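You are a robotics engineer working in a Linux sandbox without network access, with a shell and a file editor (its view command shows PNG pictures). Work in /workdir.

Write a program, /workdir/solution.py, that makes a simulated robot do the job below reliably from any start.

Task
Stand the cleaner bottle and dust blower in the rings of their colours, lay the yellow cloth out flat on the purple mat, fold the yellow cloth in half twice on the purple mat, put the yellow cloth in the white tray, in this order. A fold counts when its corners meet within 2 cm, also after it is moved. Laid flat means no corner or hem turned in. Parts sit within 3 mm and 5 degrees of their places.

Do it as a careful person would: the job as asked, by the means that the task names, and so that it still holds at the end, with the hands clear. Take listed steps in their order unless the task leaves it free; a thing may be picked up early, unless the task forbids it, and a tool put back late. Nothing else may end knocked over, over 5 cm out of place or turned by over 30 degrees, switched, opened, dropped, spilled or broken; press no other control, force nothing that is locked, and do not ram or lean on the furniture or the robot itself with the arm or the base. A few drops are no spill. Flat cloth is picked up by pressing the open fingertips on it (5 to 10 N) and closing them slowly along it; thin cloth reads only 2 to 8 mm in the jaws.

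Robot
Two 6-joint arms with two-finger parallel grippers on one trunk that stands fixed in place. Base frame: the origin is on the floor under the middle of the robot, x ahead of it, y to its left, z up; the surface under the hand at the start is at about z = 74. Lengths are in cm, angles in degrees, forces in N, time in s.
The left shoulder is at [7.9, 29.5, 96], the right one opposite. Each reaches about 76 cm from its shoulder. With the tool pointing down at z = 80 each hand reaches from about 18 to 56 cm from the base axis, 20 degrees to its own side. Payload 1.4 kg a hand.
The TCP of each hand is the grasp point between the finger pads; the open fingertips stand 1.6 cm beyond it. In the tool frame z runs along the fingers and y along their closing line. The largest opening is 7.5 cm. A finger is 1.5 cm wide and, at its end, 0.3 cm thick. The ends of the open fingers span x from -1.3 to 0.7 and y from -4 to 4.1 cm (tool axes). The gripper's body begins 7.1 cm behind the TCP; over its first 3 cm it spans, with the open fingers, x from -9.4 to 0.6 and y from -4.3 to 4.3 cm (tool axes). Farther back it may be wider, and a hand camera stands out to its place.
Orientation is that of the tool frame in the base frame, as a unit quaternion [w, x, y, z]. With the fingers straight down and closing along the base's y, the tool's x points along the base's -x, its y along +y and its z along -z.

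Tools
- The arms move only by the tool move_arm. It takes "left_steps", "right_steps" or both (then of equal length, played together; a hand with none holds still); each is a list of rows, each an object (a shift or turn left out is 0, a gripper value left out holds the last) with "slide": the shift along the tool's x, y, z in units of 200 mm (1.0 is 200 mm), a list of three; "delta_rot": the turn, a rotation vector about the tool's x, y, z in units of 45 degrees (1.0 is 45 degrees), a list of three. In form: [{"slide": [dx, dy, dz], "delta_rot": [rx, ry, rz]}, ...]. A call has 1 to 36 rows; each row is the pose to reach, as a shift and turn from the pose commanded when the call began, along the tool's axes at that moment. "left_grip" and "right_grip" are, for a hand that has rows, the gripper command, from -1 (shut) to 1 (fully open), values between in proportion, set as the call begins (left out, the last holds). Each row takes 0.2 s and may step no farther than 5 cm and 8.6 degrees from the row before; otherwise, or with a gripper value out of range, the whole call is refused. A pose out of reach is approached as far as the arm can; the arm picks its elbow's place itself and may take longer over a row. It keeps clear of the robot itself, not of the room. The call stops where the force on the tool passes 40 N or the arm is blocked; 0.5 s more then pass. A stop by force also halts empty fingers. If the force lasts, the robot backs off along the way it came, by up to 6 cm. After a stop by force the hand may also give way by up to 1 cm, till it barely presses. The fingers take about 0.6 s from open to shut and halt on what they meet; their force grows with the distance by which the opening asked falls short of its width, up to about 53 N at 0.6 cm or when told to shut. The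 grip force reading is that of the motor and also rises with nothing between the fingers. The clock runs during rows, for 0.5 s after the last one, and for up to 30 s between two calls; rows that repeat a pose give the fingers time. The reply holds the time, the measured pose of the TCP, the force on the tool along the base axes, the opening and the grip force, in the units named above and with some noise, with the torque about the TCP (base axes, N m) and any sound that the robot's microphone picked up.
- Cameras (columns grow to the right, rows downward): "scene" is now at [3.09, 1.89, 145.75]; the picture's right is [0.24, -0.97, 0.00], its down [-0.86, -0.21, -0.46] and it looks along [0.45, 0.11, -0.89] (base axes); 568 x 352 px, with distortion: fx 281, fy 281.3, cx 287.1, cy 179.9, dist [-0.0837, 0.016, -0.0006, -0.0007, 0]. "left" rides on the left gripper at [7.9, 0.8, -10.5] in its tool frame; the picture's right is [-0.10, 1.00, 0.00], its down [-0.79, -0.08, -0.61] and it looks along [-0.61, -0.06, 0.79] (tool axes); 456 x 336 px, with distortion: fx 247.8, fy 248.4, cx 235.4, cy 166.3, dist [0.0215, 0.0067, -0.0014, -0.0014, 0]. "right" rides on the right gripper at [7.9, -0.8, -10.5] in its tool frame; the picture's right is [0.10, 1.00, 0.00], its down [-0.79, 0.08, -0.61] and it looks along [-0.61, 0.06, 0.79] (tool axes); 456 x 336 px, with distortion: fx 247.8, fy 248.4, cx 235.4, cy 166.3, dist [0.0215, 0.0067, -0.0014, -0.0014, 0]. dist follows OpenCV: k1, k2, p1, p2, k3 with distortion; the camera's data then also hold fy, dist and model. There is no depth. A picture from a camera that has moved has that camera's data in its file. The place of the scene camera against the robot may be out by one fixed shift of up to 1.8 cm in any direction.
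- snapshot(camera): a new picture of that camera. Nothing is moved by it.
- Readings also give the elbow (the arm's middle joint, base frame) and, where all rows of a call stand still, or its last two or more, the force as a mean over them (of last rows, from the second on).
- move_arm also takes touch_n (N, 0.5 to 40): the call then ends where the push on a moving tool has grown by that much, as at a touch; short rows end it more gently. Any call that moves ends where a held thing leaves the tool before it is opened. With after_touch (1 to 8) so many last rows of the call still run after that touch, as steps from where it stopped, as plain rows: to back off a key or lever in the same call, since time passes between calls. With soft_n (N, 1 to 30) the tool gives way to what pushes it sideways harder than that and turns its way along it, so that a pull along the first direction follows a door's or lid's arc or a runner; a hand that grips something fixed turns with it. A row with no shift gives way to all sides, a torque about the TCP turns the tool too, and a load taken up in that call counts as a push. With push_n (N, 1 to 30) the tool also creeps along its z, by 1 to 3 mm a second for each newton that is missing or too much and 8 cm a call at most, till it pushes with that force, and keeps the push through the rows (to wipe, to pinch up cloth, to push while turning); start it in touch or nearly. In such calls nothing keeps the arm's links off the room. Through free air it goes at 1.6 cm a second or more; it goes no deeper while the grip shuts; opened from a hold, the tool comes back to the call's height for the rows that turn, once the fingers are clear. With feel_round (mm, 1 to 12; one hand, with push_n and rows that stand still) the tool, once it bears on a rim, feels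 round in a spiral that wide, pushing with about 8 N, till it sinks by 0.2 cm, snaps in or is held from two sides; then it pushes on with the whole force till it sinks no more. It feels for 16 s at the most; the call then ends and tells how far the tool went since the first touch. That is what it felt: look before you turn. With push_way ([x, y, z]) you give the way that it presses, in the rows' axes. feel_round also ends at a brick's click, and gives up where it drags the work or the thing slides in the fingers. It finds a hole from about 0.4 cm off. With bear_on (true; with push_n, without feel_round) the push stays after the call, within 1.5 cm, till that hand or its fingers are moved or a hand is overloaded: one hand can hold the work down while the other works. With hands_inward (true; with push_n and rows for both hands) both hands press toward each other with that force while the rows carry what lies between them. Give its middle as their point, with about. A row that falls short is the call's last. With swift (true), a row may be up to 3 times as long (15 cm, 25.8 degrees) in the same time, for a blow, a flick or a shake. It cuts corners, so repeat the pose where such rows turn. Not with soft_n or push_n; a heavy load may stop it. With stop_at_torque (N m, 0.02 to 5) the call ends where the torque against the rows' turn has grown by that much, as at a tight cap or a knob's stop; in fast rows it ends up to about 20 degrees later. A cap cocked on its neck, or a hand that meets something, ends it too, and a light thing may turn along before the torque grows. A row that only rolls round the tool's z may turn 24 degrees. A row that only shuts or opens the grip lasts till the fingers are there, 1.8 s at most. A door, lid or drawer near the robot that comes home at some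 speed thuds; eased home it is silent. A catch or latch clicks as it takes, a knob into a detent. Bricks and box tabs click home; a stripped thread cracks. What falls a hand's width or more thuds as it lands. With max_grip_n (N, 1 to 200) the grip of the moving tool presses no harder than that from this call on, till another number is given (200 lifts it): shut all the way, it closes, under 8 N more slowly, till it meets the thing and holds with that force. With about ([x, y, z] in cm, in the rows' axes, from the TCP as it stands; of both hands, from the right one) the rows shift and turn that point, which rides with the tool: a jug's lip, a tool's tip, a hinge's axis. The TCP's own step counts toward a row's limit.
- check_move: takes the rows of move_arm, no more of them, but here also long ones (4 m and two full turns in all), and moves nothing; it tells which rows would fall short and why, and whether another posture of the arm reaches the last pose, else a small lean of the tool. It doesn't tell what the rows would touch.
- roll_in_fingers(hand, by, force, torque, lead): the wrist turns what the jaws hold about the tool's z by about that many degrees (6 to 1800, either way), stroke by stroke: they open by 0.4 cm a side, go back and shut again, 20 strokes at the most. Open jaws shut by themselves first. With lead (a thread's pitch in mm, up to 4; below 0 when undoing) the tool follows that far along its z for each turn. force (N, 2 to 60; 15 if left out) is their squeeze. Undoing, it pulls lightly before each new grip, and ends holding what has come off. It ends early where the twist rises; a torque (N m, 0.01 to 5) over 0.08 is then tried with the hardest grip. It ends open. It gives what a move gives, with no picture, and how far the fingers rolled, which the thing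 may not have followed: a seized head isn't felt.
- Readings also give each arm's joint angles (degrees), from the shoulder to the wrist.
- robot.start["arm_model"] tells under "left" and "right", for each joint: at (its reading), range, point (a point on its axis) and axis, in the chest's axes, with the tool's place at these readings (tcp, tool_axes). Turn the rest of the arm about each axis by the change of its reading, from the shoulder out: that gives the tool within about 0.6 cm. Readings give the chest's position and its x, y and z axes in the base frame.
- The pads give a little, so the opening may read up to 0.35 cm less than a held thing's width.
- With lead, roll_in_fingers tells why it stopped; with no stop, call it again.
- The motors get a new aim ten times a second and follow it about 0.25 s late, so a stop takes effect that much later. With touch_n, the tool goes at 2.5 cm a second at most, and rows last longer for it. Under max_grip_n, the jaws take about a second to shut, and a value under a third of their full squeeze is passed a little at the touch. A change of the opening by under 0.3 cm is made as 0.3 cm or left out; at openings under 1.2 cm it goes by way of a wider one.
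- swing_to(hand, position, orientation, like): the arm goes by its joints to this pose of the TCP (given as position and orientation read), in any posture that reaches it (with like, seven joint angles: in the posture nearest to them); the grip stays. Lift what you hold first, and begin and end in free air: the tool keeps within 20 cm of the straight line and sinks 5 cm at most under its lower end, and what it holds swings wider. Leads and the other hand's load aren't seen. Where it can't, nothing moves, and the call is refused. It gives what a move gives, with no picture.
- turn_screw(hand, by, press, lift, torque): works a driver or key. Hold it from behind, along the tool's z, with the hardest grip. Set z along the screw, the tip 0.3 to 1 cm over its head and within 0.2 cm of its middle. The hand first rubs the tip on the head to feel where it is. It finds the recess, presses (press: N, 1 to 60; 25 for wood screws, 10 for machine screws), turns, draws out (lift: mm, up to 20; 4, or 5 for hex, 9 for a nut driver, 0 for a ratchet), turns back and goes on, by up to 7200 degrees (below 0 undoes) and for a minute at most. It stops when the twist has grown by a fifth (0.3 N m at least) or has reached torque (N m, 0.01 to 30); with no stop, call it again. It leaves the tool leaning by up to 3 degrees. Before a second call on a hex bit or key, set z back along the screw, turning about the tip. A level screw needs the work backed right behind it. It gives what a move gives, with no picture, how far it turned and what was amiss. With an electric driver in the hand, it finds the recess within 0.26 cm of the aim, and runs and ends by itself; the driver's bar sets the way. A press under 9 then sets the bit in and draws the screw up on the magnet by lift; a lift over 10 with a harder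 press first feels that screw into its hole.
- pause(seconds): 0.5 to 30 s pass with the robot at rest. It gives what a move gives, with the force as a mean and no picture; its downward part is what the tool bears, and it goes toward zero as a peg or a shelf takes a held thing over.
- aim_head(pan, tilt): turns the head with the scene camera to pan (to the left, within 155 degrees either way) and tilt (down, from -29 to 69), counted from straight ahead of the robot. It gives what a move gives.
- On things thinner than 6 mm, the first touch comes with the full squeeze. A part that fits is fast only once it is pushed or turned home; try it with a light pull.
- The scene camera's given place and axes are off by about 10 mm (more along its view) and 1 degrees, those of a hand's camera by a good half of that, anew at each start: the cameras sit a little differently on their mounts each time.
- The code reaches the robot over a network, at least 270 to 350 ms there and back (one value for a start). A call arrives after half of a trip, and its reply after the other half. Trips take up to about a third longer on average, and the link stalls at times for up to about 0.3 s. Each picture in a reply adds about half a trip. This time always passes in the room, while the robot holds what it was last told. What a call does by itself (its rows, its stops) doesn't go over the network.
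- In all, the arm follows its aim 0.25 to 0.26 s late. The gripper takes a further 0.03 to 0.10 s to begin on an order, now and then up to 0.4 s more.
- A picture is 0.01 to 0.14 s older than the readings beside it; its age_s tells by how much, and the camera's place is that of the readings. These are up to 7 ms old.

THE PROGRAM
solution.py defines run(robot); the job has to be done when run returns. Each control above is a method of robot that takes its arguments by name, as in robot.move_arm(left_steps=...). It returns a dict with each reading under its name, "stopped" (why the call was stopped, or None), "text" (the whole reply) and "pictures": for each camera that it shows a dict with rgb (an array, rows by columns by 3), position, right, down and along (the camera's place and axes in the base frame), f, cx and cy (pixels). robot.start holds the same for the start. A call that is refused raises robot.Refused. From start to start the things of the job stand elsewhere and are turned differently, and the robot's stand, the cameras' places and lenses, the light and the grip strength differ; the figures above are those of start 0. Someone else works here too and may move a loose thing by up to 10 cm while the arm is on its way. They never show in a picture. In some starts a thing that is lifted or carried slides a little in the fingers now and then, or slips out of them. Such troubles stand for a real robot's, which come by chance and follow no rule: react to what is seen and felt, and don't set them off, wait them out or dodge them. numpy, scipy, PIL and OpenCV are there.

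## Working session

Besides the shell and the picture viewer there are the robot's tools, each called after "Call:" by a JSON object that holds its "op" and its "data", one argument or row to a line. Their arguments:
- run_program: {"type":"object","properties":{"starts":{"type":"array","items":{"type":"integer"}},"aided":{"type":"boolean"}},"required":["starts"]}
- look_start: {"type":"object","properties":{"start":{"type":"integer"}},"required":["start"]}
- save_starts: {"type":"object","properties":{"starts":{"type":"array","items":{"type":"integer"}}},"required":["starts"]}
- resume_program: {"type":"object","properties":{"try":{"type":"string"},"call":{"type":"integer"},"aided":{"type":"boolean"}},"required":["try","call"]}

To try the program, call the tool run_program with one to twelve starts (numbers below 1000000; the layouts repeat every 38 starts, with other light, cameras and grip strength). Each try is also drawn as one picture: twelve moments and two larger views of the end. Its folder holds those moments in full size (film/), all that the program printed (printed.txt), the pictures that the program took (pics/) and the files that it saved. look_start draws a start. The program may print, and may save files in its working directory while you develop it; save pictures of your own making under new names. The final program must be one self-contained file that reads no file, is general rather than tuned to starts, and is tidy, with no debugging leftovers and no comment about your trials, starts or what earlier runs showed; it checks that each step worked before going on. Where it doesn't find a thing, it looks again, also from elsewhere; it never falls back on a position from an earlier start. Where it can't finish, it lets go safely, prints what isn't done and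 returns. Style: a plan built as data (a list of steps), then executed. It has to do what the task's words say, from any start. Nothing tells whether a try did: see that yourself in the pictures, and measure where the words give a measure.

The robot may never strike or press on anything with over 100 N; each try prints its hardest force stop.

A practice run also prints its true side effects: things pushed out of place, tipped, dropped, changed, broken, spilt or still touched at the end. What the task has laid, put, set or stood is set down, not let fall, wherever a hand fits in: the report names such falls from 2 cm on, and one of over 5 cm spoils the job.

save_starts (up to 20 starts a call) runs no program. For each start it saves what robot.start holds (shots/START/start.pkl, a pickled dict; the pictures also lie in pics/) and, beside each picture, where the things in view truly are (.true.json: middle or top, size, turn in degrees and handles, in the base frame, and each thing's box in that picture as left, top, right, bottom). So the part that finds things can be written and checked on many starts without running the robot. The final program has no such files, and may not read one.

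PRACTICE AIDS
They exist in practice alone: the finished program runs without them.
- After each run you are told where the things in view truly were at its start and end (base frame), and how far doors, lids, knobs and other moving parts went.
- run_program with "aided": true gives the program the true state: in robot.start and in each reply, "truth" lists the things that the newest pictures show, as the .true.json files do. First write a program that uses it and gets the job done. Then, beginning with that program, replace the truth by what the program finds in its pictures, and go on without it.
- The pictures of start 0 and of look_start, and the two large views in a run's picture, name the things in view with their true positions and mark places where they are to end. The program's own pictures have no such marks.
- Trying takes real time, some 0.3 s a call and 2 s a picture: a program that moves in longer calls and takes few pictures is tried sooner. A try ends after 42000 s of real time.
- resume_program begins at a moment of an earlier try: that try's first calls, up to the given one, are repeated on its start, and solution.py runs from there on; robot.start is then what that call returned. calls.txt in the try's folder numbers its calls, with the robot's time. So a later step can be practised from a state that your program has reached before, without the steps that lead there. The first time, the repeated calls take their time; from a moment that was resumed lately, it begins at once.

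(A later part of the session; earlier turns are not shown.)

```bash
cd /workdir && cat dev/e104.py; cat dev/y.py
```

```text
def _saved(name):
    def f(s, r, *a): save_state(s.worker, '%s%d' % (name, len(LOG)))
    return f
after(Folder, 'fold_once', _saved('strip')); after(Folder, 'fold_twice', _saved('packet'))
after(Spreader, 'lay_roughly', lambda s, r: TAG.__setitem__(0, 'rough'))
after(Spreader, 'trail', lambda s, r: TAG.__setitem__(0, 'trail'))
after(Spreader, 'lay', lambda s, r, *a: TAG.__setitem__(0, 'zed'))
after(Spreader, 'stretch', lambda s, r, *a: TAG.__setitem__(0, 'stretched'))
after(Spreader, 'smooth', lambda s, r, *a: TAG.__setitem__(0, 'smoothed'))
run = guarded(whole)
CAP = [620, 500]
def _cap(s, *a):
    if isinstance(s, Spreader) and now() > CAP[0]: raise Trouble('time cap')
before(Spreader, 'lay_by_hem', _cap); before(Spreader, 'open_out', _cap); before(Spreader, 'trail', _cap)
def _cap2(s, *a):
    if now() > CAP[0] + 90: raise Trouble('time cap')
before(Spreader, 'mend', _cap2)
def _again(s):
    dbg('== ATTEMPT t=%.0f' % now())
    if now() > CAP[1]: raise Trouble('time cap')
before(Spreader, 'spread', _again)
def slide_upper(self, quad, depths, shifts):
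    force = 4 if start_number() % 2 else 2; dbg('slide force', force)
    points = {hand: quad.corners[1:3].mean(0) - depths[hand] * quad.ahead + sign * ASIDE * quad.left for hand, sign in SIGN.items()}
    ends = {hand: self.above(points[hand] + shifts[hand] + 2.5 * quad.ahead, 0, facing(bearing(-quad.left), 8)) for hand in HANDS}
    axes = {hand: self.worker.reaching(hand, end)[1] for hand, end in ends.items()}
    self.hover(points, axes, 3.5, opening=0)
    self.press(points, axes, force, 0.3)
    self.slide({hand: shift for hand, shift in shifts.items() if length(shift) > 0.15}, force)
    self.bear_down(HANDS, force, {hand: 1.2 * sign * quad.left for hand, sign in SIGN.items()}, 0.4, hold=1)
    self.rise(HANDS, 5)
Folder.slide_upper = slide_upper
_match = Folder.match_hems
def match_hems(s):
    try: _match(s)
    except Setback as e:
        if 'hems' not in str(e): raise
Folder.match_hems = match_hems
SL = []
def _count(s, *a):
    SL.append(1)
    if len(SL) > 5 or now() > 880: raise Setback('hems (cap)')
before(Folder, 'slide_upper', _count)
#VARIANTS
def PATH(run, t0, t1, drag=0, h=1.5, over=0):
    k = (run - drag) / 28
    rows = [(run, 17.3 - t0 / 60, t0 + .3 * (t1 - t0)), (drag + 14 * k ** .5, 14.1, t0 + .7 * (t1 - t0)), (drag + 8 * k ** .5, 9.5, t1 + over / 2), (drag + 3.5 * k ** .5, 4.5, t1 + over)]
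    return [(run, 21.5, t0)] + rows + ([(drag + 1, h + .5, t1)] if not over else [(2, 4, t1 + over)]) + [(0, h, t1)]
# way, end x, path, yaw, extra span
VARIANTS = dict(base=(145, 39, PATH(28, 0, 30), 0, 0), w165=(165, 41, PATH(24, 32, 32), 0, 0), w180t45=(180, 41, PATH(27, 45, 45), 0, 0),
                eq145=(145, 39, PATH(24, 40, 30), 0, 0), w180t0=(180, 33, PATH(25, 5, 5), 0, 0), drag=(180, 41, PATH(28, 45, 45, 6, 1.2), 0, 0),
                over=(180, 42, PATH(27, 45, 45, 3, 1.5, 18), 0, 0), yawp=(175, 39, PATH(25, 30, 30), 13, 0), yawm=(180, 39, PATH(25, 30, 30), -13, 0),
                wide=(165, 41, PATH(24, 32, 32), 0, .7))
def variant_rows(s, grips, middle, ahead, name, lift):
    way, x, path, yaw, extra = VARIANTS[name]; ways = {}
    way, end = heading(s.survey.mat_yaw + way), s.spot(x, min(s.robot_line + 8 - (way - 145) / 7, s.tray_side - 21))
    spin = wrap(bearing(way) - bearing(ahead)) + yaw; hung = end - path[0][0] * way
    if lift is None: lift = [(middle, 10, 0, 0), ((2 * middle + hung) / 3, 18, .3 * spin, .5 * path[0][2])]
    else: lift = [(lift[0] + .2 * (hung - lift[0]), 10, lift[1], .5 * lift[2]), (lift[0] + .55 * (hung - lift[0]), 19, lift[1], .7 * path[0][2])]
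    for hand, (point, axes) in grips.items():
        point = middle + (max(length(point - middle) + TAUT, HALF / 2 - 0.2) + extra) * unit(point - middle); rows = []
        for place, height, turned, tilt in lift + [(end - b * way, h, spin, t) for b, h, t in path]:
            R = turn(UP * turned)
            rows.append(s.above(place + R[:2, :2] @ (point - middle), height, R @ turn(at(left_of(ahead), 0) * tilt) @ axes))
        ways[hand] = rows
    return ways, (end, spin, path[-1][2]), way
def vary(s, ahead, names, note):
    grips = {hand: (s.place_of(hand), s.worker.tips(hand)[1]) for hand in HANDS}
    middle, lift = np.mean([point for point, _ in grips.values()], 0), None
    for name in names:
        ways, lift, way = variant_rows(s, grips, middle, ahead, name, lift)
        s.carry({hand: rows[:3] for hand, rows in ways.items()}, step=2, hold=2)
        note('hung ' + name, way, ways)
        s.carry({hand: rows[3:] for hand, rows in ways.items()}, step=1.6, hold=1)
        note('V ' + name, way, None)
    s.rig.grip(HANDS, 3)
    s.worker.sweep({hand: [shifted(rows[-1], at(way * 3, 2))] for hand, rows in ways.items()}, step=1.5)
    s.rise(HANDS)
    globals()['SECOND_WAY'] = VARIANTS[name][0]
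#END
_fold0 = Folder.fold
def fold(s, ahead, end, way, run_up, tilt):
    if not tilt: return _fold0(s, ahead, end, way, run_up, tilt)
    def note(tag, way, ways): peek(tag.replace(' ', '')); packet(tag, bearing(way)); dbg('     ', hands_text(s), 'apart %.1f' % length(s.fingertips('left') - s.fingertips('right')))
    names = list(VARIANTS)[1:9]; k = start_number() % 8
    vary(s, ahead, names[k:] + names[:k] + ['base', 'wide', 'w165' if start_number() // 2 % 2 else 'eq145'], note)
Folder.fold = fold
_carry2 = Folder.carry
def carry(s, ways, **k):
    PEEKS.clear()
    try: _carry2(s, ways, **k)
    finally: PEEKS.append(1)
Folder.carry = carry
def turn_top(s, quad, shift):
    point = quad.corners[3] + 5 * quad.hems(3).sum(0)
    merit, axes = s.postures('right', point, point - s.arms['right'].linkage.base, (0, 25, -25))[0]
    s.hover({'right': point}, {'right': axes}, 4.5, opening=0)
    force = 4 if start_number() % 2 else 2
    s.press({'right': point}, {'right': axes}, force, 0.6)
    s.slide({'right': shift}, force)
    s.rise(['right'], 6)
_check = Folder.check_corners
def check_corners(s, hand, quad, floor, longest):
    for again in (0, 1):
        try: _check(s, hand, quad, floor, longest); ok = True
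        except Setback: ok = False
        dbg('== %s %s seen %.2f longest %.1f t=%.0f' % ('TRAY' if floor else 'FOLD', 'ok' if ok else 'BAD', SEEN[0], quad.sides.max(), now()))
        C = true_cloth()[0]
        if floor or again or C is None: break
        P = {n: C[k, :2] for n, k in IDX.items()}; shift = (P['TL'] + P['BL']) / 2 - (P['TR'] + P['BR']) / 2
        if length(shift) < .6: break
        dbg('>> turn top by', shift @ turn([0, 0, s.survey.mat_yaw + SECOND_WAY])[:2, :2] * [-1, 1]); turn_top(s, quad, shift)
        quad = s.lying(SECOND_WAY, HALF, HALF, 2.2, "folded twice")
Folder.check_corners = check_corners
def corners_now(d, tag='c'):
    peek(tag); return true_cloth()[0]
IDX = {}
def hands_text(d): return ' '.join('%s %s gap %.2f' % (h, (d.fingertips(h) - UP * d.worker.table).round(2), d.arms[h].gap) for h in HANDS)
def name_corners(d):
    C = d.on_bench(true_cloth()[0]); m = C.mean(0)
    for k, p in enumerate(C): IDX['TB'[int(p[0] > m[0])] + 'RL'[int(p[1] > m[1])]] = k
    dbg('corners', IDX)
def layers(tag):
    C = true_cloth()[0]
    if C is None or len(IDX) < 4: return
    P = {n: C[k, :2] for n, k in IDX.items()}; left = unit(P['BL'] - P['BR']); A = np.c_[-left_of(left), left]
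    dbg('>> %s L %s R %s lens T %.1f B %.1f z %s' % (tag, (P['TL'] - P['BL']) @ A, (P['TR'] - P['BR']) @ A, length(P['TL'] - P['TR']), length(P['BL'] - P['BR']), C[[IDX[n] for n in ('TL', 'BL', 'TR', 'BR')], 2]))
    return P, A
def packet(tag, way):
    C = true_cloth()[0]
    if C is None or len(IDX) < 4: return
    C = C[[IDX[n] for n in ('TL', 'BL', 'BR', 'TR')]]; Q = (C - C[0] * [1, 1, 0]) @ turn([0, 0, way]) * [-1, 1, 1]
    dbg('>> %s max %.2f' % (tag, length(C[:, None] - C).max()), ' '.join('(%.1f %.1f %.1f)' % tuple(p) for p in Q))
def _middle(s, r, hand, place, inward, axes):
    C = true_cloth()[0]; t = ''
    if C is not None:
        K = C[np.argsort((C[:, :2] - place) @ inward)]; K = K[:2] if length(K[0] - K[3]) > 34 and abs((K[0] - K[3])[:2] @ inward) > 20 else K
        t = 'true along %.2f' % ((K[:, :2].mean(0) - place) @ left_of(inward))
    dbg('   middle', hand, 'along %.2f in %.2f' % ((r - place) @ left_of(inward), (r - place) @ inward), t)
after(Folder, 'middle_of', _middle)
_lying2 = Folder.lying
def lying(s, way, depth, width, leeway, what):
    try: return _lying2(s, way, depth, width, leeway, what)
    finally:
        if what == 'flat' and true_cloth()[0] is not None: name_corners(s)
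        elif what == 'folded': layers('strip')
        elif what == 'folded twice': packet('PACKET', s.survey.mat_yaw + SECOND_WAY)
Folder.lying = lying
after(Folder, 'lying_in_tray', lambda s, r: packet('TRAY', s.worker.tray[1] + 90))
def _pressed(s, r, points, axes, *a):
    if isinstance(s, Folder): dbg('   pressed', *['%s off %s h %.2f' % (h, (s.fingertips(h)[:2] - p) @ axes[h][:2, :2], s.height(h)) for h, p in points.items()])
after(Draper, 'press', _pressed)
def _heels(s, hand, point, axes, *a):
    f = sys._getframe(2).f_locals
    if 'edge' in f: dbg('   hem miss %.2f' % f['edge'], 'PUSH' if a[1:] else '')
before(Folder, 'press_heels', _heels)
def _notch(s, r, camera='scene', *a):
    f = sys._getframe(2).f_locals
    if 'heel' in f:
        try: dbg('   notch %.2f sides' % (r.edge_offset(f['heel'][:2] + 3 * f['inward'], f['inward'], 5, 1.5, 0) + 3), np.array([r.edge_offset(f['heel'][:2] + k * left_of(f['inward']), f['inward'], 3) for k in (4.5, -4.5)]))
        except Setback: pass
after(Folder, 'sheet', _notch)
def _ridge(s, r, hands, openings, *a):
    if PEEKS and sys._getframe(2).f_code.co_name == 'pinch_ridge': dbg('   shut', hands_text(s))
after(Folder, 'gather', _ridge)
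SEEN = [0]
def _looked(s, r, hand, quad, k, *a):
    SEEN[0] = length(r).min(initial=9); dbg('   corner', hand, k, r[length(r).argmin()] if len(r) else None, '%.2f' % SEEN[0])
after(Folder, 'look_at_corner', _looked)
after(Folder, 'side_miss', lambda s, r, q: dbg('   side miss %.2f' % r))
def _carried(s, r, ways, **k):
    if not (isinstance(s, Folder) and PEEKS): return
    caller = sys._getframe(2).f_code.co_name
    if caller == 'fold':
        f = sys._getframe(2).f_locals; peek('carried')
        if f['tilt']: packet('carried', bearing(f['way']))
        else: layers('carried')
        dbg('     ', hands_text(s))
    else: peek('drawn'); packet('drawn', s.worker.tray[1] + 90)
after(Draper, 'carry', _carried)
def _scooped(s, r):
    if PEEKS: peek('scooped', 'left'); packet('scooped', bearing(r[0]))
after(Folder, 'scoop', _scooped)
def _layers(s, h):
    dbg('   layers', h, 'gap', s.arms[h].gap, 'h %.2f' % s.height(h))
    if PEEKS: peek('layers', h); layers('pinched ' + h)
after(Folder, 'pinch_ridge', lambda s, r, *a: [_layers(s, h) for h in HANDS])
def _held(s, ahead, end, way, run_up, tilt):
    if PEEKS and not tilt: peek('pinched', 'left'); peek('pinched', 'right'); dbg('   held', *[ends_text(s, h, ahead) for h in HANDS])
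before(Folder, 'fold', _held)
```

```bash
cd /workdir && cat src/80_cloth.py
```

```text
# ---------------------------------------------------------------- handling the cloth

PINCH = 4.0             # the opening from which the cloth is pinched up
TIP_DEPTH = 3.5         # from a corner to the middle of a pinch that has both fingers on the cloth
GATHER = 4.7            # the opening from which a line across the cloth is pinched up
CLOSING = (3.8, 2.9, 2.0, 1.2, 0.6, 0)      # the openings by which the fingers close on that line
FIRM = 9                # the push that keeps both fingertips from slipping on the cloth
ROUNDS = 24             # how often the cloth is laid down anew at most, till it lies flat
SQUARE = SIDE / 2 * np.array([(-1, -1), (1, -1), (1, 1), (-1, 1)])
NEAR, FAR, LEFT, RIGHT = [3, 0], [2, 1], [2, 3], [0, 1]     # the corners that the left and the right hand take for a hem
BLUNT = 1.3             # how far the outline may stay from a corner of a flat cloth
FLAP = 2.7              # a corner that is turned in by less than this does not fall out by its weight
MARGIN = 8.0            # from a hem to the line by which the cloth is laid down
EMPTY = 0.08            # the opening under which the jaws hold nothing


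class Draper:
    """Pinches up the cloth, carries it over the mat and lets go of it."""

    def __init__(self, worker):
        self.worker = worker
        self.rig, self.survey, self.arms = worker.rig, worker.survey, worker.arms
        self.held = set()

    def survey_bench(self):
        """Looks at the cloth and chooses the line along which it is laid: before the robot, on the mat, clear of the tray."""
        view = self.worker.overview()
        self.worker.locate_tray(view)
        x, y = self.survey.to_mat(np.mean([arm.linkage.base for arm in self.arms.values()], 0))
        tray = self.survey.to_mat(self.worker.tray[0])[1] - TRAY[1] / 2
        middle = min(np.clip(y, -4.5, 2), tray - SIDE / 2 - 2)
        self.origin = np.array([x - 6, middle])
        self.near = -MAT[0] / 2 - self.origin[0]
        self.wall, self.mat_side, self.robot_line, self.tray_side = np.array([-52, -MAT[1] / 2, y, tray]) - middle
        return Sheet(view, self.survey)

    def spot(self, ahead, aside):
        return self.survey.from_mat(self.origin + [ahead, aside])

    def on_bench(self, point):
        return self.survey.to_mat(point) - self.origin

    def on_mat(self, points):
        """Whether points lie on the mat or, where the tray leaves too little of it free, just beside it."""
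        ahead, aside = self.on_bench(points).T
        return ahead.min() > self.near and aside.min() > min(self.mat_side, -SIDE / 2 - 2.4) and aside.max() < self.tray_side - 0.5

    def above(self, point, height, axes):
        """Fingertips at a height over a point."""
        return at(point, self.worker.table + height), axes

    def tips(self, hand, ahead, aside, height, yaw, lean=8, tilt=0):
        """Fingertips over a spot of the bench, tilted its forward way; the yaw counts from there, as far as the wrist turns."""
        spot = self.spot(ahead, aside)
        way = self.arms[hand].bearing_to(spot)
        axes = facing(way + np.clip(wrap(self.survey.mat_yaw + yaw - way), -105, 105), lean)
        return self.above(spot, height, turn(at(heading(self.survey.mat_yaw - 90), 0) * tilt) @ axes)

    def touching(self, point, axes, height):
        """The tool's pose that has the fingertips at a height over a point."""
        return at(point, self.worker.table + height) - TIP * axes[:, 2], axes

    def place_of(self, hand):
        return self.worker.tips(hand)[0][:2]

    def fingertips(self, hand):
        position, axes = self.arms[hand].pose
        return position + TIP * axes[:, 2]

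    def height(self, hand):
        return self.fingertips(hand)[2] - self.worker.table

    def sheet(self, camera="scene", height=0.2):
        return Sheet(self.survey.look(camera), self.survey, height)

    def postures(self, hand, point, ridge, twists=(0, 12, -12, 25, -25)):
        """Ways to pinch at a point, facing along the ridge that is to rise, the best first: merit and the tool's axes."""
        options = []
        for twist in twists:
            for lean in (-20, -8, 0, 8, 16, 24, 31, 38, 44):
                axes = facing(bearing(ridge) + twist, lean)
                margin = self.worker.margin(hand, [self.touching(point, axes, height) for height in (0, 7)])
                options.append((min(margin, 1.5) - 0.03 * abs(wrap(twist, 180)) - 0.01 * abs(lean - 8), axes))
        return sorted(options, key=lambda option: -option[0])

    def pair_postures(self, points, ridges, **wishes):
        """Merit and axes of the best way for both hands to pinch at once."""
        options = [[(merit, axes, self.arms[hand].balls(self.touching(points[hand], axes, 0)))
                    for merit, axes in self.postures(hand, points[hand], ridges[hand], **wishes)[:14]] for hand in HANDS]
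        pairs = [((a[0], b[0], min(room_between(a[2], b[2]) - ARMS_APART - 2, 1.5)), a[1], b[1]) for a in options[0] for b in options[1]]
        merits, *axes = max(pairs, key=lambda pair: 2 * min(pair[0]) + sum(pair[0]))
        return min(merits), dict(zip(HANDS, axes))

    def hover(self, points, axes, height=6.0, opening=PINCH):
        """Brings the fingers over their points, the nearer one first unless the other hand is in its way."""
        goals = {hand: self.touching(point, axes[hand], height) for hand, point in points.items()}
        for hand in sorted(goals, key=lambda hand: (self.worker.margin(hand, [goals[hand]]) < 0, goals[hand][0][0])):
            if not self.worker.travel(hand, goals[hand], opening=opening, hold=1, max_grip_n=200):
                raise Setback("the hands do not get at the yellow cloth")

    def bear_down(self, hands, force, shifts=None, step=0.8, **options):
        """Keeps the fingertips pressed on the table, at rest or while they slide."""
        down = unit(np.mean([self.arms[hand].told[1].T @ -UP for hand in hands], 0))
        self.rig.move({hand: shifted(self.arms[hand].goal, at(shifts[hand], 0) if shifts else 0) for hand in hands},
                      step=step, push_n=force, push_way=down.tolist(), **options)

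    def settle(self, hands, force):
        """Lowers the fingertips till they bear on what is under them."""
        for _ in range(4):
            before = {hand: self.height(hand) for hand in hands}
            self.bear_down(hands, force, hold=3)
            if all(before[hand] - self.height(hand) < 0.3 for hand in hands):
                return

    def press(self, points, axes, force, stack=0.0):
        """Sets the fingertips down on the cloth."""
        for height, step in ((2.4, 2), (0.7, 0.8)):
            self.rig.move({hand: self.touching(points[hand], axes[hand], stack + height) for hand in points}, step=step, exact=True)
        self.settle(points, force)

    def slide(self, shifts, force=4, step=0.8):
        """Slides the pressed fingertips, and the top layer of the cloth with them; friction makes the arms trail their command."""
        goals = {hand: self.fingertips(hand)[:2] + shift for hand, shift in shifts.items()}
        ways, ahead = {hand: unit(shift) for hand, shift in shifts.items()}, {hand: -length(shift) for hand, shift in shifts.items()}
        for share in (1, 0.6, 0.6, 0.6, 0.6, 0.6, 0.6, 0.6):
            rests = {hand: (goal - self.fingertips(hand)[:2]) @ ways[hand] for hand, goal in goals.items()}
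            rests = {hand: max(share * rest, 0.3) for hand, rest in rests.items() if rest > 0.15 and ahead[hand] < 2.5}
            if not rests:
                break
            self.bear_down(rests, force, {hand: rest * ways[hand] for hand, rest in rests.items()}, step, hold=1)
            ahead.update({hand: ahead[hand] + rest for hand, rest in rests.items()})
        self.bear_down(ways, force, {hand: -0.6 * max(ahead[hand], 0) * way for hand, way in ways.items()})

    def gather(self, hands, openings, force=FIRM):
        """Closes the pressed fingertips along the cloth, from one opening to the next."""
        places = {hand: self.fingertips(hand)[:2] for hand in hands}
        for opening in openings:
            shifts = {hand: 1.5 * (place - self.fingertips(hand)[:2]) for hand, place in places.items()}
            self.bear_down(hands, force, shifts, hold=1 if opening else 5, opening=opening)

    def pinch(self, points, axes, openings=(0,), force=7):
        """Presses the open fingertips on the cloth and closes them along it; where that leaves them empty, once more."""
        for push in (force, FIRM):
            self.press(points, axes, push)
            self.gather(points, openings, push)
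            self.held.update(points)
            if not self.worker.sweep({hand: [self.above(self.place_of(hand), 1.8, axes[hand])] for hand in points}, step=1):
                self.rig.grip(points, 0)
            points = {hand: points[hand] for hand in points if self.arms[hand].gap < EMPTY}
            if not points:
                return
            self.held.difference_update(points)
            self.rig.grip(points, PINCH + 1)
        raise Setback("the fingers came up empty")

    def pinch_line(self, points, axes):
        """Pinches up a line across the flat cloth with both hands, slowly, so that one even ridge rises."""
        self.hover(points, axes, 4, GATHER)
        self.pinch(points, axes, CLOSING, FIRM)

    def carry(self, ways, **options):
        if not self.worker.sweep(ways, **options) or any(self.arms[hand].gap < EMPTY for hand in self.held):
            raise Setback("the yellow cloth did not come along")

    def rise(self, hands, height=8.0):
        self.held.difference_update(hands)
        self.worker.sweep({hand: [shifted(self.worker.tips(hand), up * UP) for up in (1.5, height)] for hand in hands})

    def lower(self, hands, height):
        self.worker.sweep({hand: [self.above(self.place_of(hand), height, self.worker.tips(hand)[1])] for hand in hands},
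                          step=0.6, exact=True)

    def release(self, *hands):
        """Lets go just over the table, so that no fold is pressed into the cloth."""
        self.lower(hands, 1.2)
        self.rig.grip(hands, PINCH)
        self.rise(hands)

    def put_down(self):
        """Lays down whatever the hands still hold, and gets them clear of it."""
        holding = [hand for hand in HANDS if hand in self.held and self.arms[hand].gap >= EMPTY]
        for hand in HANDS:
            if hand not in holding and not self.worker.is_parked(hand):
                self.rig.grip([hand], PINCH)
                self.rise([hand], max(2, 10 - self.height(hand)))
                self.worker.park(hand)
        if holding:
            middle = self.on_bench(np.mean([self.place_of(hand) for hand in holding], 0))
            shift = self.spot(*np.clip(middle, (32, self.wall + 28), (52, self.tray_side - 18))) - self.spot(*middle)
            self.worker.sweep({hand: [self.above(self.place_of(hand) + shift, height, self.worker.tips(hand)[1])
                                      for height in (max(self.height(hand), 7), 2)] for hand in holding})
            self.release(*holding)
        self.held.clear()


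class Spreader(Draper):
    """Lays the cloth out flat. A fold that is pressed stays in it, so corners are left to hang and to trail."""

    def middle(self):
        return self.on_bench((self.place_of("left") + self.place_of("right")) / 2)

    def apart(self):
        return length(self.place_of("left") - self.place_of("right"))

    def carry_pair(self, stations, yaws, **options):
        """Carries the cloth between both hands; a station gives ahead, aside, height, their distance and their tilt."""
        self.carry({hand: [self.tips(hand, ahead, aside + SIGN[hand] * span / 2, height, yaw, tilt=tilt)
                           for ahead, aside, height, span, tilt in stations] for hand, yaw in zip(HANDS, yaws)}, **options)

    def take(self, hand, point, axes):
        self.hover({hand: point}, {hand: axes})
        self.pinch({hand: point}, {hand: axes})

    def take_heap(self, hand, sheet, attempt):
        """Pinches the heap well inside its outline, if the hand gets there."""
        for point in sheet.inner_points()[attempt % 3::3]:
            merit, axes = self.postures(hand, point, heading(self.arms[hand].bearing_to(point) - 20))[0]
            if merit > 0.5:
                self.take(hand, point, axes)
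                return True
        return False

    def take_tip(self, tip, inward):
        """Pinches a tip of the outline with the right hand, facing out of the cloth, after a look from close by."""
        merit, axes = self.postures("right", tip + TIP_DEPTH * inward, -inward, (0, 12, -12, 25, -25, 40, -40))[0]
        if merit < -0.5:
            raise Setback("no hand gets at the yellow cloth")
        self.hover({"right": tip + TIP_DEPTH * inward}, {"right": axes}, 5)
        self.pinch({"right": self.sheet("right").tip_near(tip, -inward) + TIP_DEPTH * inward}, {"right": axes})

    def fetch(self):
        """Lifts the cloth with the left hand and lays it where the right one gets at it."""
        here = self.on_bench(self.place_of("left"))
        self.carry({"left": [self.tips("left", *here, 20, -20), self.tips("left", 34, min(here[1], 12), 46, -30),
                             self.tips("left", 34, 6, 30, -30), self.tips("left", 36, -10, 3, -40)]})
        self.release("left")

    def trail(self):
        """Lets the cloth hang from the right hand and trails it over the bench; a corner ends farthest from the hand."""
        start = np.array([38.0, min(self.tray_side - 11, 17)])
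        yaw = -math.degrees(math.asin(min((start[1] - self.wall - 14) / 52, 1)))
        start[0] -= 14 * heading(yaw)[0]
        here = self.on_bench(self.place_of("right"))
        self.carry({"right": [shifted(self.worker.tips("right"), 9 * UP), self.tips("right", *(here + start) / 2, 36, 0, 25),
                              self.tips("right", *start, 51, yaw, 35)]}, step=2.8, hold=4)
        self.carry({"right": [self.tips("right", *(start + far * heading(yaw)), height, yaw, lean)
                              for far, height, lean in ((7, 45, 35), (41, 8, 15), (52, 2.5, 8))]})

    def change_ends(self, sheet):
        """Lets go of the trailed cloth and pinches its farthest tip instead."""
        tip, inward, _ = sheet.corner(length(sheet.points - self.place_of("right")).argmax())
        self.release("right")
        self.take_tip(tip, inward)

    def take_shoulder(self, failed):
        """Trails the cloth till it is as long as its diagonal, so that a corner is held, and pinches it with the left hand too."""
        for _ in range(5):
            self.trail()
            sheet = self.sheet()
            if length(sheet.points - self.place_of("right")).max() > DIAGONAL - 9:
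                taken = self.take_second(self.shoulders(sheet), failed)
                if taken:
                    return failed + taken
            self.change_ends(sheet)
            failed = []
        raise Setback("no corner of the yellow cloth is to be found")

    def shoulders(self, sheet):
        """Places for the left hand where the trailed cloth is widest, about a hem's length from the right one, with their merit."""
        held, found = self.place_of("right"), []
        distances = length(sheet.points - held)
        for side in (1, -1):
            way = side * left_of(unit(sheet.points[distances.argmax()] - held))
            shoulder = sheet.points[np.where((distances > 25) & (distances < SIDE), sheet.points @ way, -np.inf).argmax()]
            found.append((min((shoulder - held) @ way, 10), shoulder - 2.4 * way + 1.5 * unit(held - shoulder)))
        return found

    def next_corners(self, sheet):
        """Places for the left hand at a corner that lies at the near end of a hem from the right one, with their merit."""
        held, found = self.place_of("right"), []
        for index in sheet.tips():
            tip, _, angle = sheet.corner(index)
            if 27 < length(tip - held) < SIDE + 1 and angle < 120 and self.on_bench(tip)[0] < self.on_bench(held)[0] - 18:
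                found.append((-self.on_bench(tip)[1] / 5, sheet.side_grip(index, held, -1, 5.5)[0]))
        return found

    def take_second(self, places, failed=()):
        """Pinches the best of some places with the left hand, facing the right one, but none where that has failed; gives the place."""
        options = [(worth, point, *self.postures("left", point, self.place_of("right") - point)[0]) for worth, point in places
                   if all(length(point - known) > 5 for known in failed)]
        options = [(worth + 3 * merit, point, axes) for worth, point, merit, axes in options if merit > -0.5]
        if options:
            _, point, axes = max(options, key=lambda option: option[0])
            self.take("left", point, axes)
            return [point]
        return []

    def lay_roughly(self):
        """Hangs the cloth up between both hands and lays it down away from the robot; the left hand lets go."""
        span, yaws = self.apart() + 0.5, (-80, -60)
        near, aside = max(self.near + 2, 25), min(self.tray_side - 12 - span / 2, 0)
        pivot, shares = self.place_of("right"), np.array([0.33, 0.67, 1])
        ways = self.survey.mat_yaw + 110 + (1 - shares) * wrap(bearing(self.place_of("left") - pivot) - self.survey.mat_yaw - 110)
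        self.carry({hand: [self.above(pivot + reach * heading(way), 12 * share, self.worker.tips(hand)[1]) for way, share in zip(ways, shares)]
                    for hand, reach in zip(HANDS, (span - 1, 0))})
        self.carry_pair([(near + 3, aside, 39, span - 0.5, 0), (near, aside, 37, span, 0)], yaws, hold=4)
        self.carry_pair([(near + 1, aside, 33, span, 0), (near + 27, aside, 7, span, 15), (61, aside, 2, span - 0.3, 20)], yaws)
        self.release("left")
        self.worker.park("left")

    def open_out(self, sheet, attempt):
        """Gets a corner of the heap into the right hand and lays the cloth down by that and a second place, till a hem lies clean."""
        if not self.take_heap("right", sheet, attempt):
            if not self.take_heap("left", sheet, attempt):
                raise Setback("no hand gets at the yellow cloth")
            return self.fetch()
        places, failed = [], []
        for _ in range(5):
            if not self.take_second(places):
                failed = self.take_shoulder(failed)
            self.lay_roughly()
            sheet = self.sheet()
            if any(flaw < 1.5 and way < 0 for flaw, way, _ in self.hems_of(sheet)):
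                break
            places = self.next_corners(sheet)
        self.release("right")

    def hems_of(self, sheet):
        """Stretches of the outline that may be the near or the far hem, the cleanest first: flaw, the way out across it, its ends."""
        tips, found = sheet.tips(), []
        for ends in itertools.permutations(tips, 2):
            chord = np.diff(self.on_bench(sheet.points[list(ends)]), axis=0)[0]
            if 26 < length(chord) < SIDE + 2 and abs(unit(chord)[1]) > 0.7 and sheet.bulge(*ends) < 6:
                angles = sum(max(abs(sheet.corner(index)[2] - 95) - 15, 0) for index in ends)
                found.append((max(SIDE - 2 - length(chord), 0) + max(sheet.bulge(*ends) - 1.6, 0) + angles / 10, np.sign(chord[1]), ends))
        return sorted(found)

    def lay(self, way, margin, flip):
        """Hangs the cloth up by a line near a hem and lays it down that way, away from the robot or toward it.

        The hands go back as the margin lands, so that its hem trails too; this leaves a pleat behind it."""
        span, leaf, drag, yaws = min(self.apart() + 2, SIDE - 2.5), SIDE - margin, margin + 3, (-90, 90)
        free = max(self.near + 19.5, 44.8) - way * SIDE / 2
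        end, tilt = free + way * (leaf - 0.55 * drag), 33 * way
        back = end - 0.58 * margin * way
        lifted = [(*(self.middle() - [6 * way * (-1) ** flip, 0]), 12, self.apart(), 0)]
        self.carry_pair(lifted + [(free + 4.5 * way, 0, leaf + 3, span, 0), (free - 4.5 * way, 0, leaf + 2, span, 0)], yaws, hold=3)
        self.carry_pair([(free - 3.5 * way, 0, leaf - 1.5, span, 0), (free + way * (leaf - drag - 2.5), 0, drag + 1, span, tilt),
                         (end, 0, drag, span, tilt)], yaws, step=1.8)
        self.carry_pair([(end, 0, margin - 0.5, span, tilt), (back, 0, margin - 4.5, span, tilt), (back, 0, 2.2, span, tilt)], yaws, step=1.2)
        self.rig.grip(HANDS, 3)
        self.worker.sweep({hand: [shifted(self.worker.tips(hand), at(-2 * way * heading(self.survey.mat_yaw), 2.5))] for hand in HANDS})
        self.rise(HANDS)

    def lay_by_hem(self, sheet, lays):
        """Lays the cloth down anew by the cleanest hem that the hands get at, and draws that hem to its place.

        A small flap that could not be stroked out lies underneath, so then the cloth is turned over."""
        options = []
        for flaw, way, ends in self.hems_of(sheet)[:4]:
            grips = [sheet.side_grip(index, sheet.points[far], side, MARGIN) for index, far, side in zip(ends, ends[::-1], (-1, 1))]
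            points = {hand: point for hand, (point, _) in zip(HANDS, grips[::-int(way)])}
            merit, axes = self.pair_postures(points, {hand: points[other(hand)] - points[hand] for hand in HANDS}, twists=(0, 12, -12))
            if merit > 0 and flaw < 6:
                options.append((flaw + 0.2 * way + 0.5 * lays.count(way), way, np.mean([margin for _, margin in grips]), points, axes))
        if not options:
            return False
        _, way, margin, points, axes = min(options, key=lambda option: option[0])
        flip = bool(lays) and sheet.share > 0.9 and BLUNT < Quad(sheet, self.survey.mat_yaw).blunt.max() < FLAP
        way *= (-1) ** flip
        lays.append(way)
        self.pinch_line(points, axes)
        self.lay(way, margin, flip)
        self.stretch(Quad(self.survey_bench(), self.survey.mat_yaw), FAR if way > 0 else NEAR)
        return True

    def square_for(self, tips, pair):
        """The corners of the flat cloth in a good place, as near as can be to most of these tips; a near or far pair hardly counts."""
        model, trust = SQUARE @ [1, 1j], np.array([0.01 if k in pair and pair in (NEAR, FAR) else 1 for k in range(4)])
        tips, weights = self.on_bench(tips) @ [1, 1j], trust
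        for _ in range(12):
            middle, centre = np.average([tips, model], 1, weights)
            spin = np.exp(1j * np.clip(np.angle(weights @ ((tips - middle) * np.conj(model - centre))), -0.13, 0.13))
            square = middle + (model - centre) * spin
            weights = trust / np.maximum(np.abs(square - tips), 0.4)
        square = np.c_[square.real, square.imag]
        square += np.minimum([66, min(self.tray_side - 1.5, SIDE / 2 + 4)] - square.max(0), 0)
        square += np.maximum([max(self.near + 1.2, 24), max(self.mat_side + 1, -SIDE / 2 - 4)] - square.min(0), 0)
        return np.array([self.spot(*corner) for corner in square])

    def stretch(self, quad, pair):
        """Presses on two corners and draws them taut and then to where they belong, which pulls the pleats out."""
        square = self.square_for(quad.tips, pair)
        outward = unit(square - square.mean(0))[pair]
        beyond = np.maximum(((quad.tips - quad.corners)[pair] * outward).sum(1, keepdims=True), 0)
        points, shifts = quad.tips[pair] - (1.85 + np.minimum(beyond, 0.8)) * outward, (square - quad.tips)[pair] + 0.5 * outward
        ends = dict(zip(HANDS, points + shifts))
        merit, axes = self.pair_postures(ends, {hand: end - self.arms[hand].linkage.base for hand, end in ends.items()},
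                                         twists=(0, 25, -25, 50, -50))
        if merit < 0:
            return False
        self.hover(dict(zip(HANDS, points)), axes, 5, 0)
        self.press(dict(zip(HANDS, points)), axes, 4, 0.3)
        along = unit(points[0] - points[1])
        taut = np.outer(shifts @ along, along)
        for part in (taut, shifts - taut):
            self.slide(dict(zip(HANDS, part)))
        self.rise(HANDS, 6)
        return True

    def smooth(self, quad, k):
        """Pins the cloth with one fingertip and strokes a corner out with the other by opening the hand."""
        hand, corner, out = HANDS[k < 2], quad.corners[k], -unit(quad.hems(k).sum(0))
        merit, axes = self.postures(hand, corner - 3 * out, left_of(out), (0, 15, -15, 30, -30, 180, 165, -165, 150, -150))[0]
        if merit < 0:
            return False
        way = unit(axes[:2, 1]) * np.sign(axes[:2, 1] @ out)
        axes = turn(at(left_of(way), 0) * -2) @ axes
        start = corner - 6.8 * way - 0.7 * np.clip(-8 * axes[2, 0], -1, 1) * axes[:2, 0]
        self.hover({hand: start}, {hand: axes}, 4, 0)
        self.press({hand: start}, {hand: axes}, 5)
        for opening in (2.5, 5, JAWS):
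            self.bear_down([hand], 5, {hand: start + opening / 2 * way - self.fingertips(hand)[:2]}, 0.7, hold=1, opening=opening)
        self.rise([hand], 5)
        return True

    def remedies(self, quad, lays):
        """What may be done about the flaws of a cloth that lies open, each with how much it promises."""
        short = SIDE - length(np.roll(quad.tips, -1, 0) - quad.tips)
        if short.max() > 15 or quad.blunt.max() > 4:
            return []
        found = [(2 * blunt, self.smooth, k) for k, blunt in enumerate(quad.blunt) if BLUNT < blunt and (blunt < FLAP or lays > 2)]
        for pair in (NEAR, FAR, LEFT, RIGHT):
            square = self.square_for(quad.tips, pair)
            needs = (square - quad.tips)[pair]
            gain = (needs * unit(square - square.mean(0))[pair]).sum() + 0.5 * length(needs).sum()
            gain += SIDE - length(np.subtract(*quad.tips[pair]))
            if gain > 2 and quad.blunt[pair].max() < FLAP and (pair in (NEAR, FAR) or min(short[0], short[2]) < 5):
                found.append((gain - 2, self.stretch, pair))
        return found

    def mend(self, sheet, lays, tried):
        """Tries the best remedy; one that has been tried is tried again only if the cloth has since come to lie more open."""
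        quad = Quad(sheet, self.survey.mat_yaw)
        for _, act, place in sorted(self.remedies(quad, lays), key=lambda remedy: -remedy[0]):
            if sheet.share > tried.get((act, str(place)), 0) + 0.04:
                tried[act, str(place)] = sheet.share
                if act(quad, place):
                    return True
        return False

    def is_flat(self, sheet):
        """Whether the cloth lies flat on the mat, where it can be folded."""
        quad = Quad(sheet, self.survey.mat_yaw)
        ahead, aside = self.on_bench(quad.middle)
        return (quad.measures(SIDE, SIDE, 1.1) and quad.ragged < 1.0 and quad.blunt.max() < BLUNT and self.on_mat(quad.corners) and
                40 < ahead < 51 and abs(aside) < 4.5 and abs(wrap(bearing(quad.ahead) - self.survey.mat_yaw)) < 12)

    def within_reach(self):
        """Whether each hand gets at its side of the place where the cloth is to lie."""
        return all(length(self.spot(45, sign * SIDE / 2) - self.arms[hand].linkage.base) < 55 for hand, sign in SIGN.items())

    def spread(self):
        """Opens the heap, lays it down by a hem and mends what is left, till the cloth lies flat."""
        heaps, lays, tried = 0, [], {}
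        for _ in range(ROUNDS):
            try:
                sheet = self.survey_bench()
                if not self.within_reach():
                    raise Trouble("the mat is out of one hand's reach")
                if self.is_flat(sheet):
                    return
                if lays and sheet.share > 0.6 and self.mend(sheet, len(lays), tried):
                    continue
                tried = {}
                if not (sheet.share > 0.6 and self.lay_by_hem(sheet, lays)):
                    heaps, lays = heaps + 1, []
                    self.open_out(sheet, heaps - 1)
            except Setback:
                self.put_down()
        if not self.is_flat(self.survey_bench()):
            raise Trouble("the yellow cloth does not lie flat")
```

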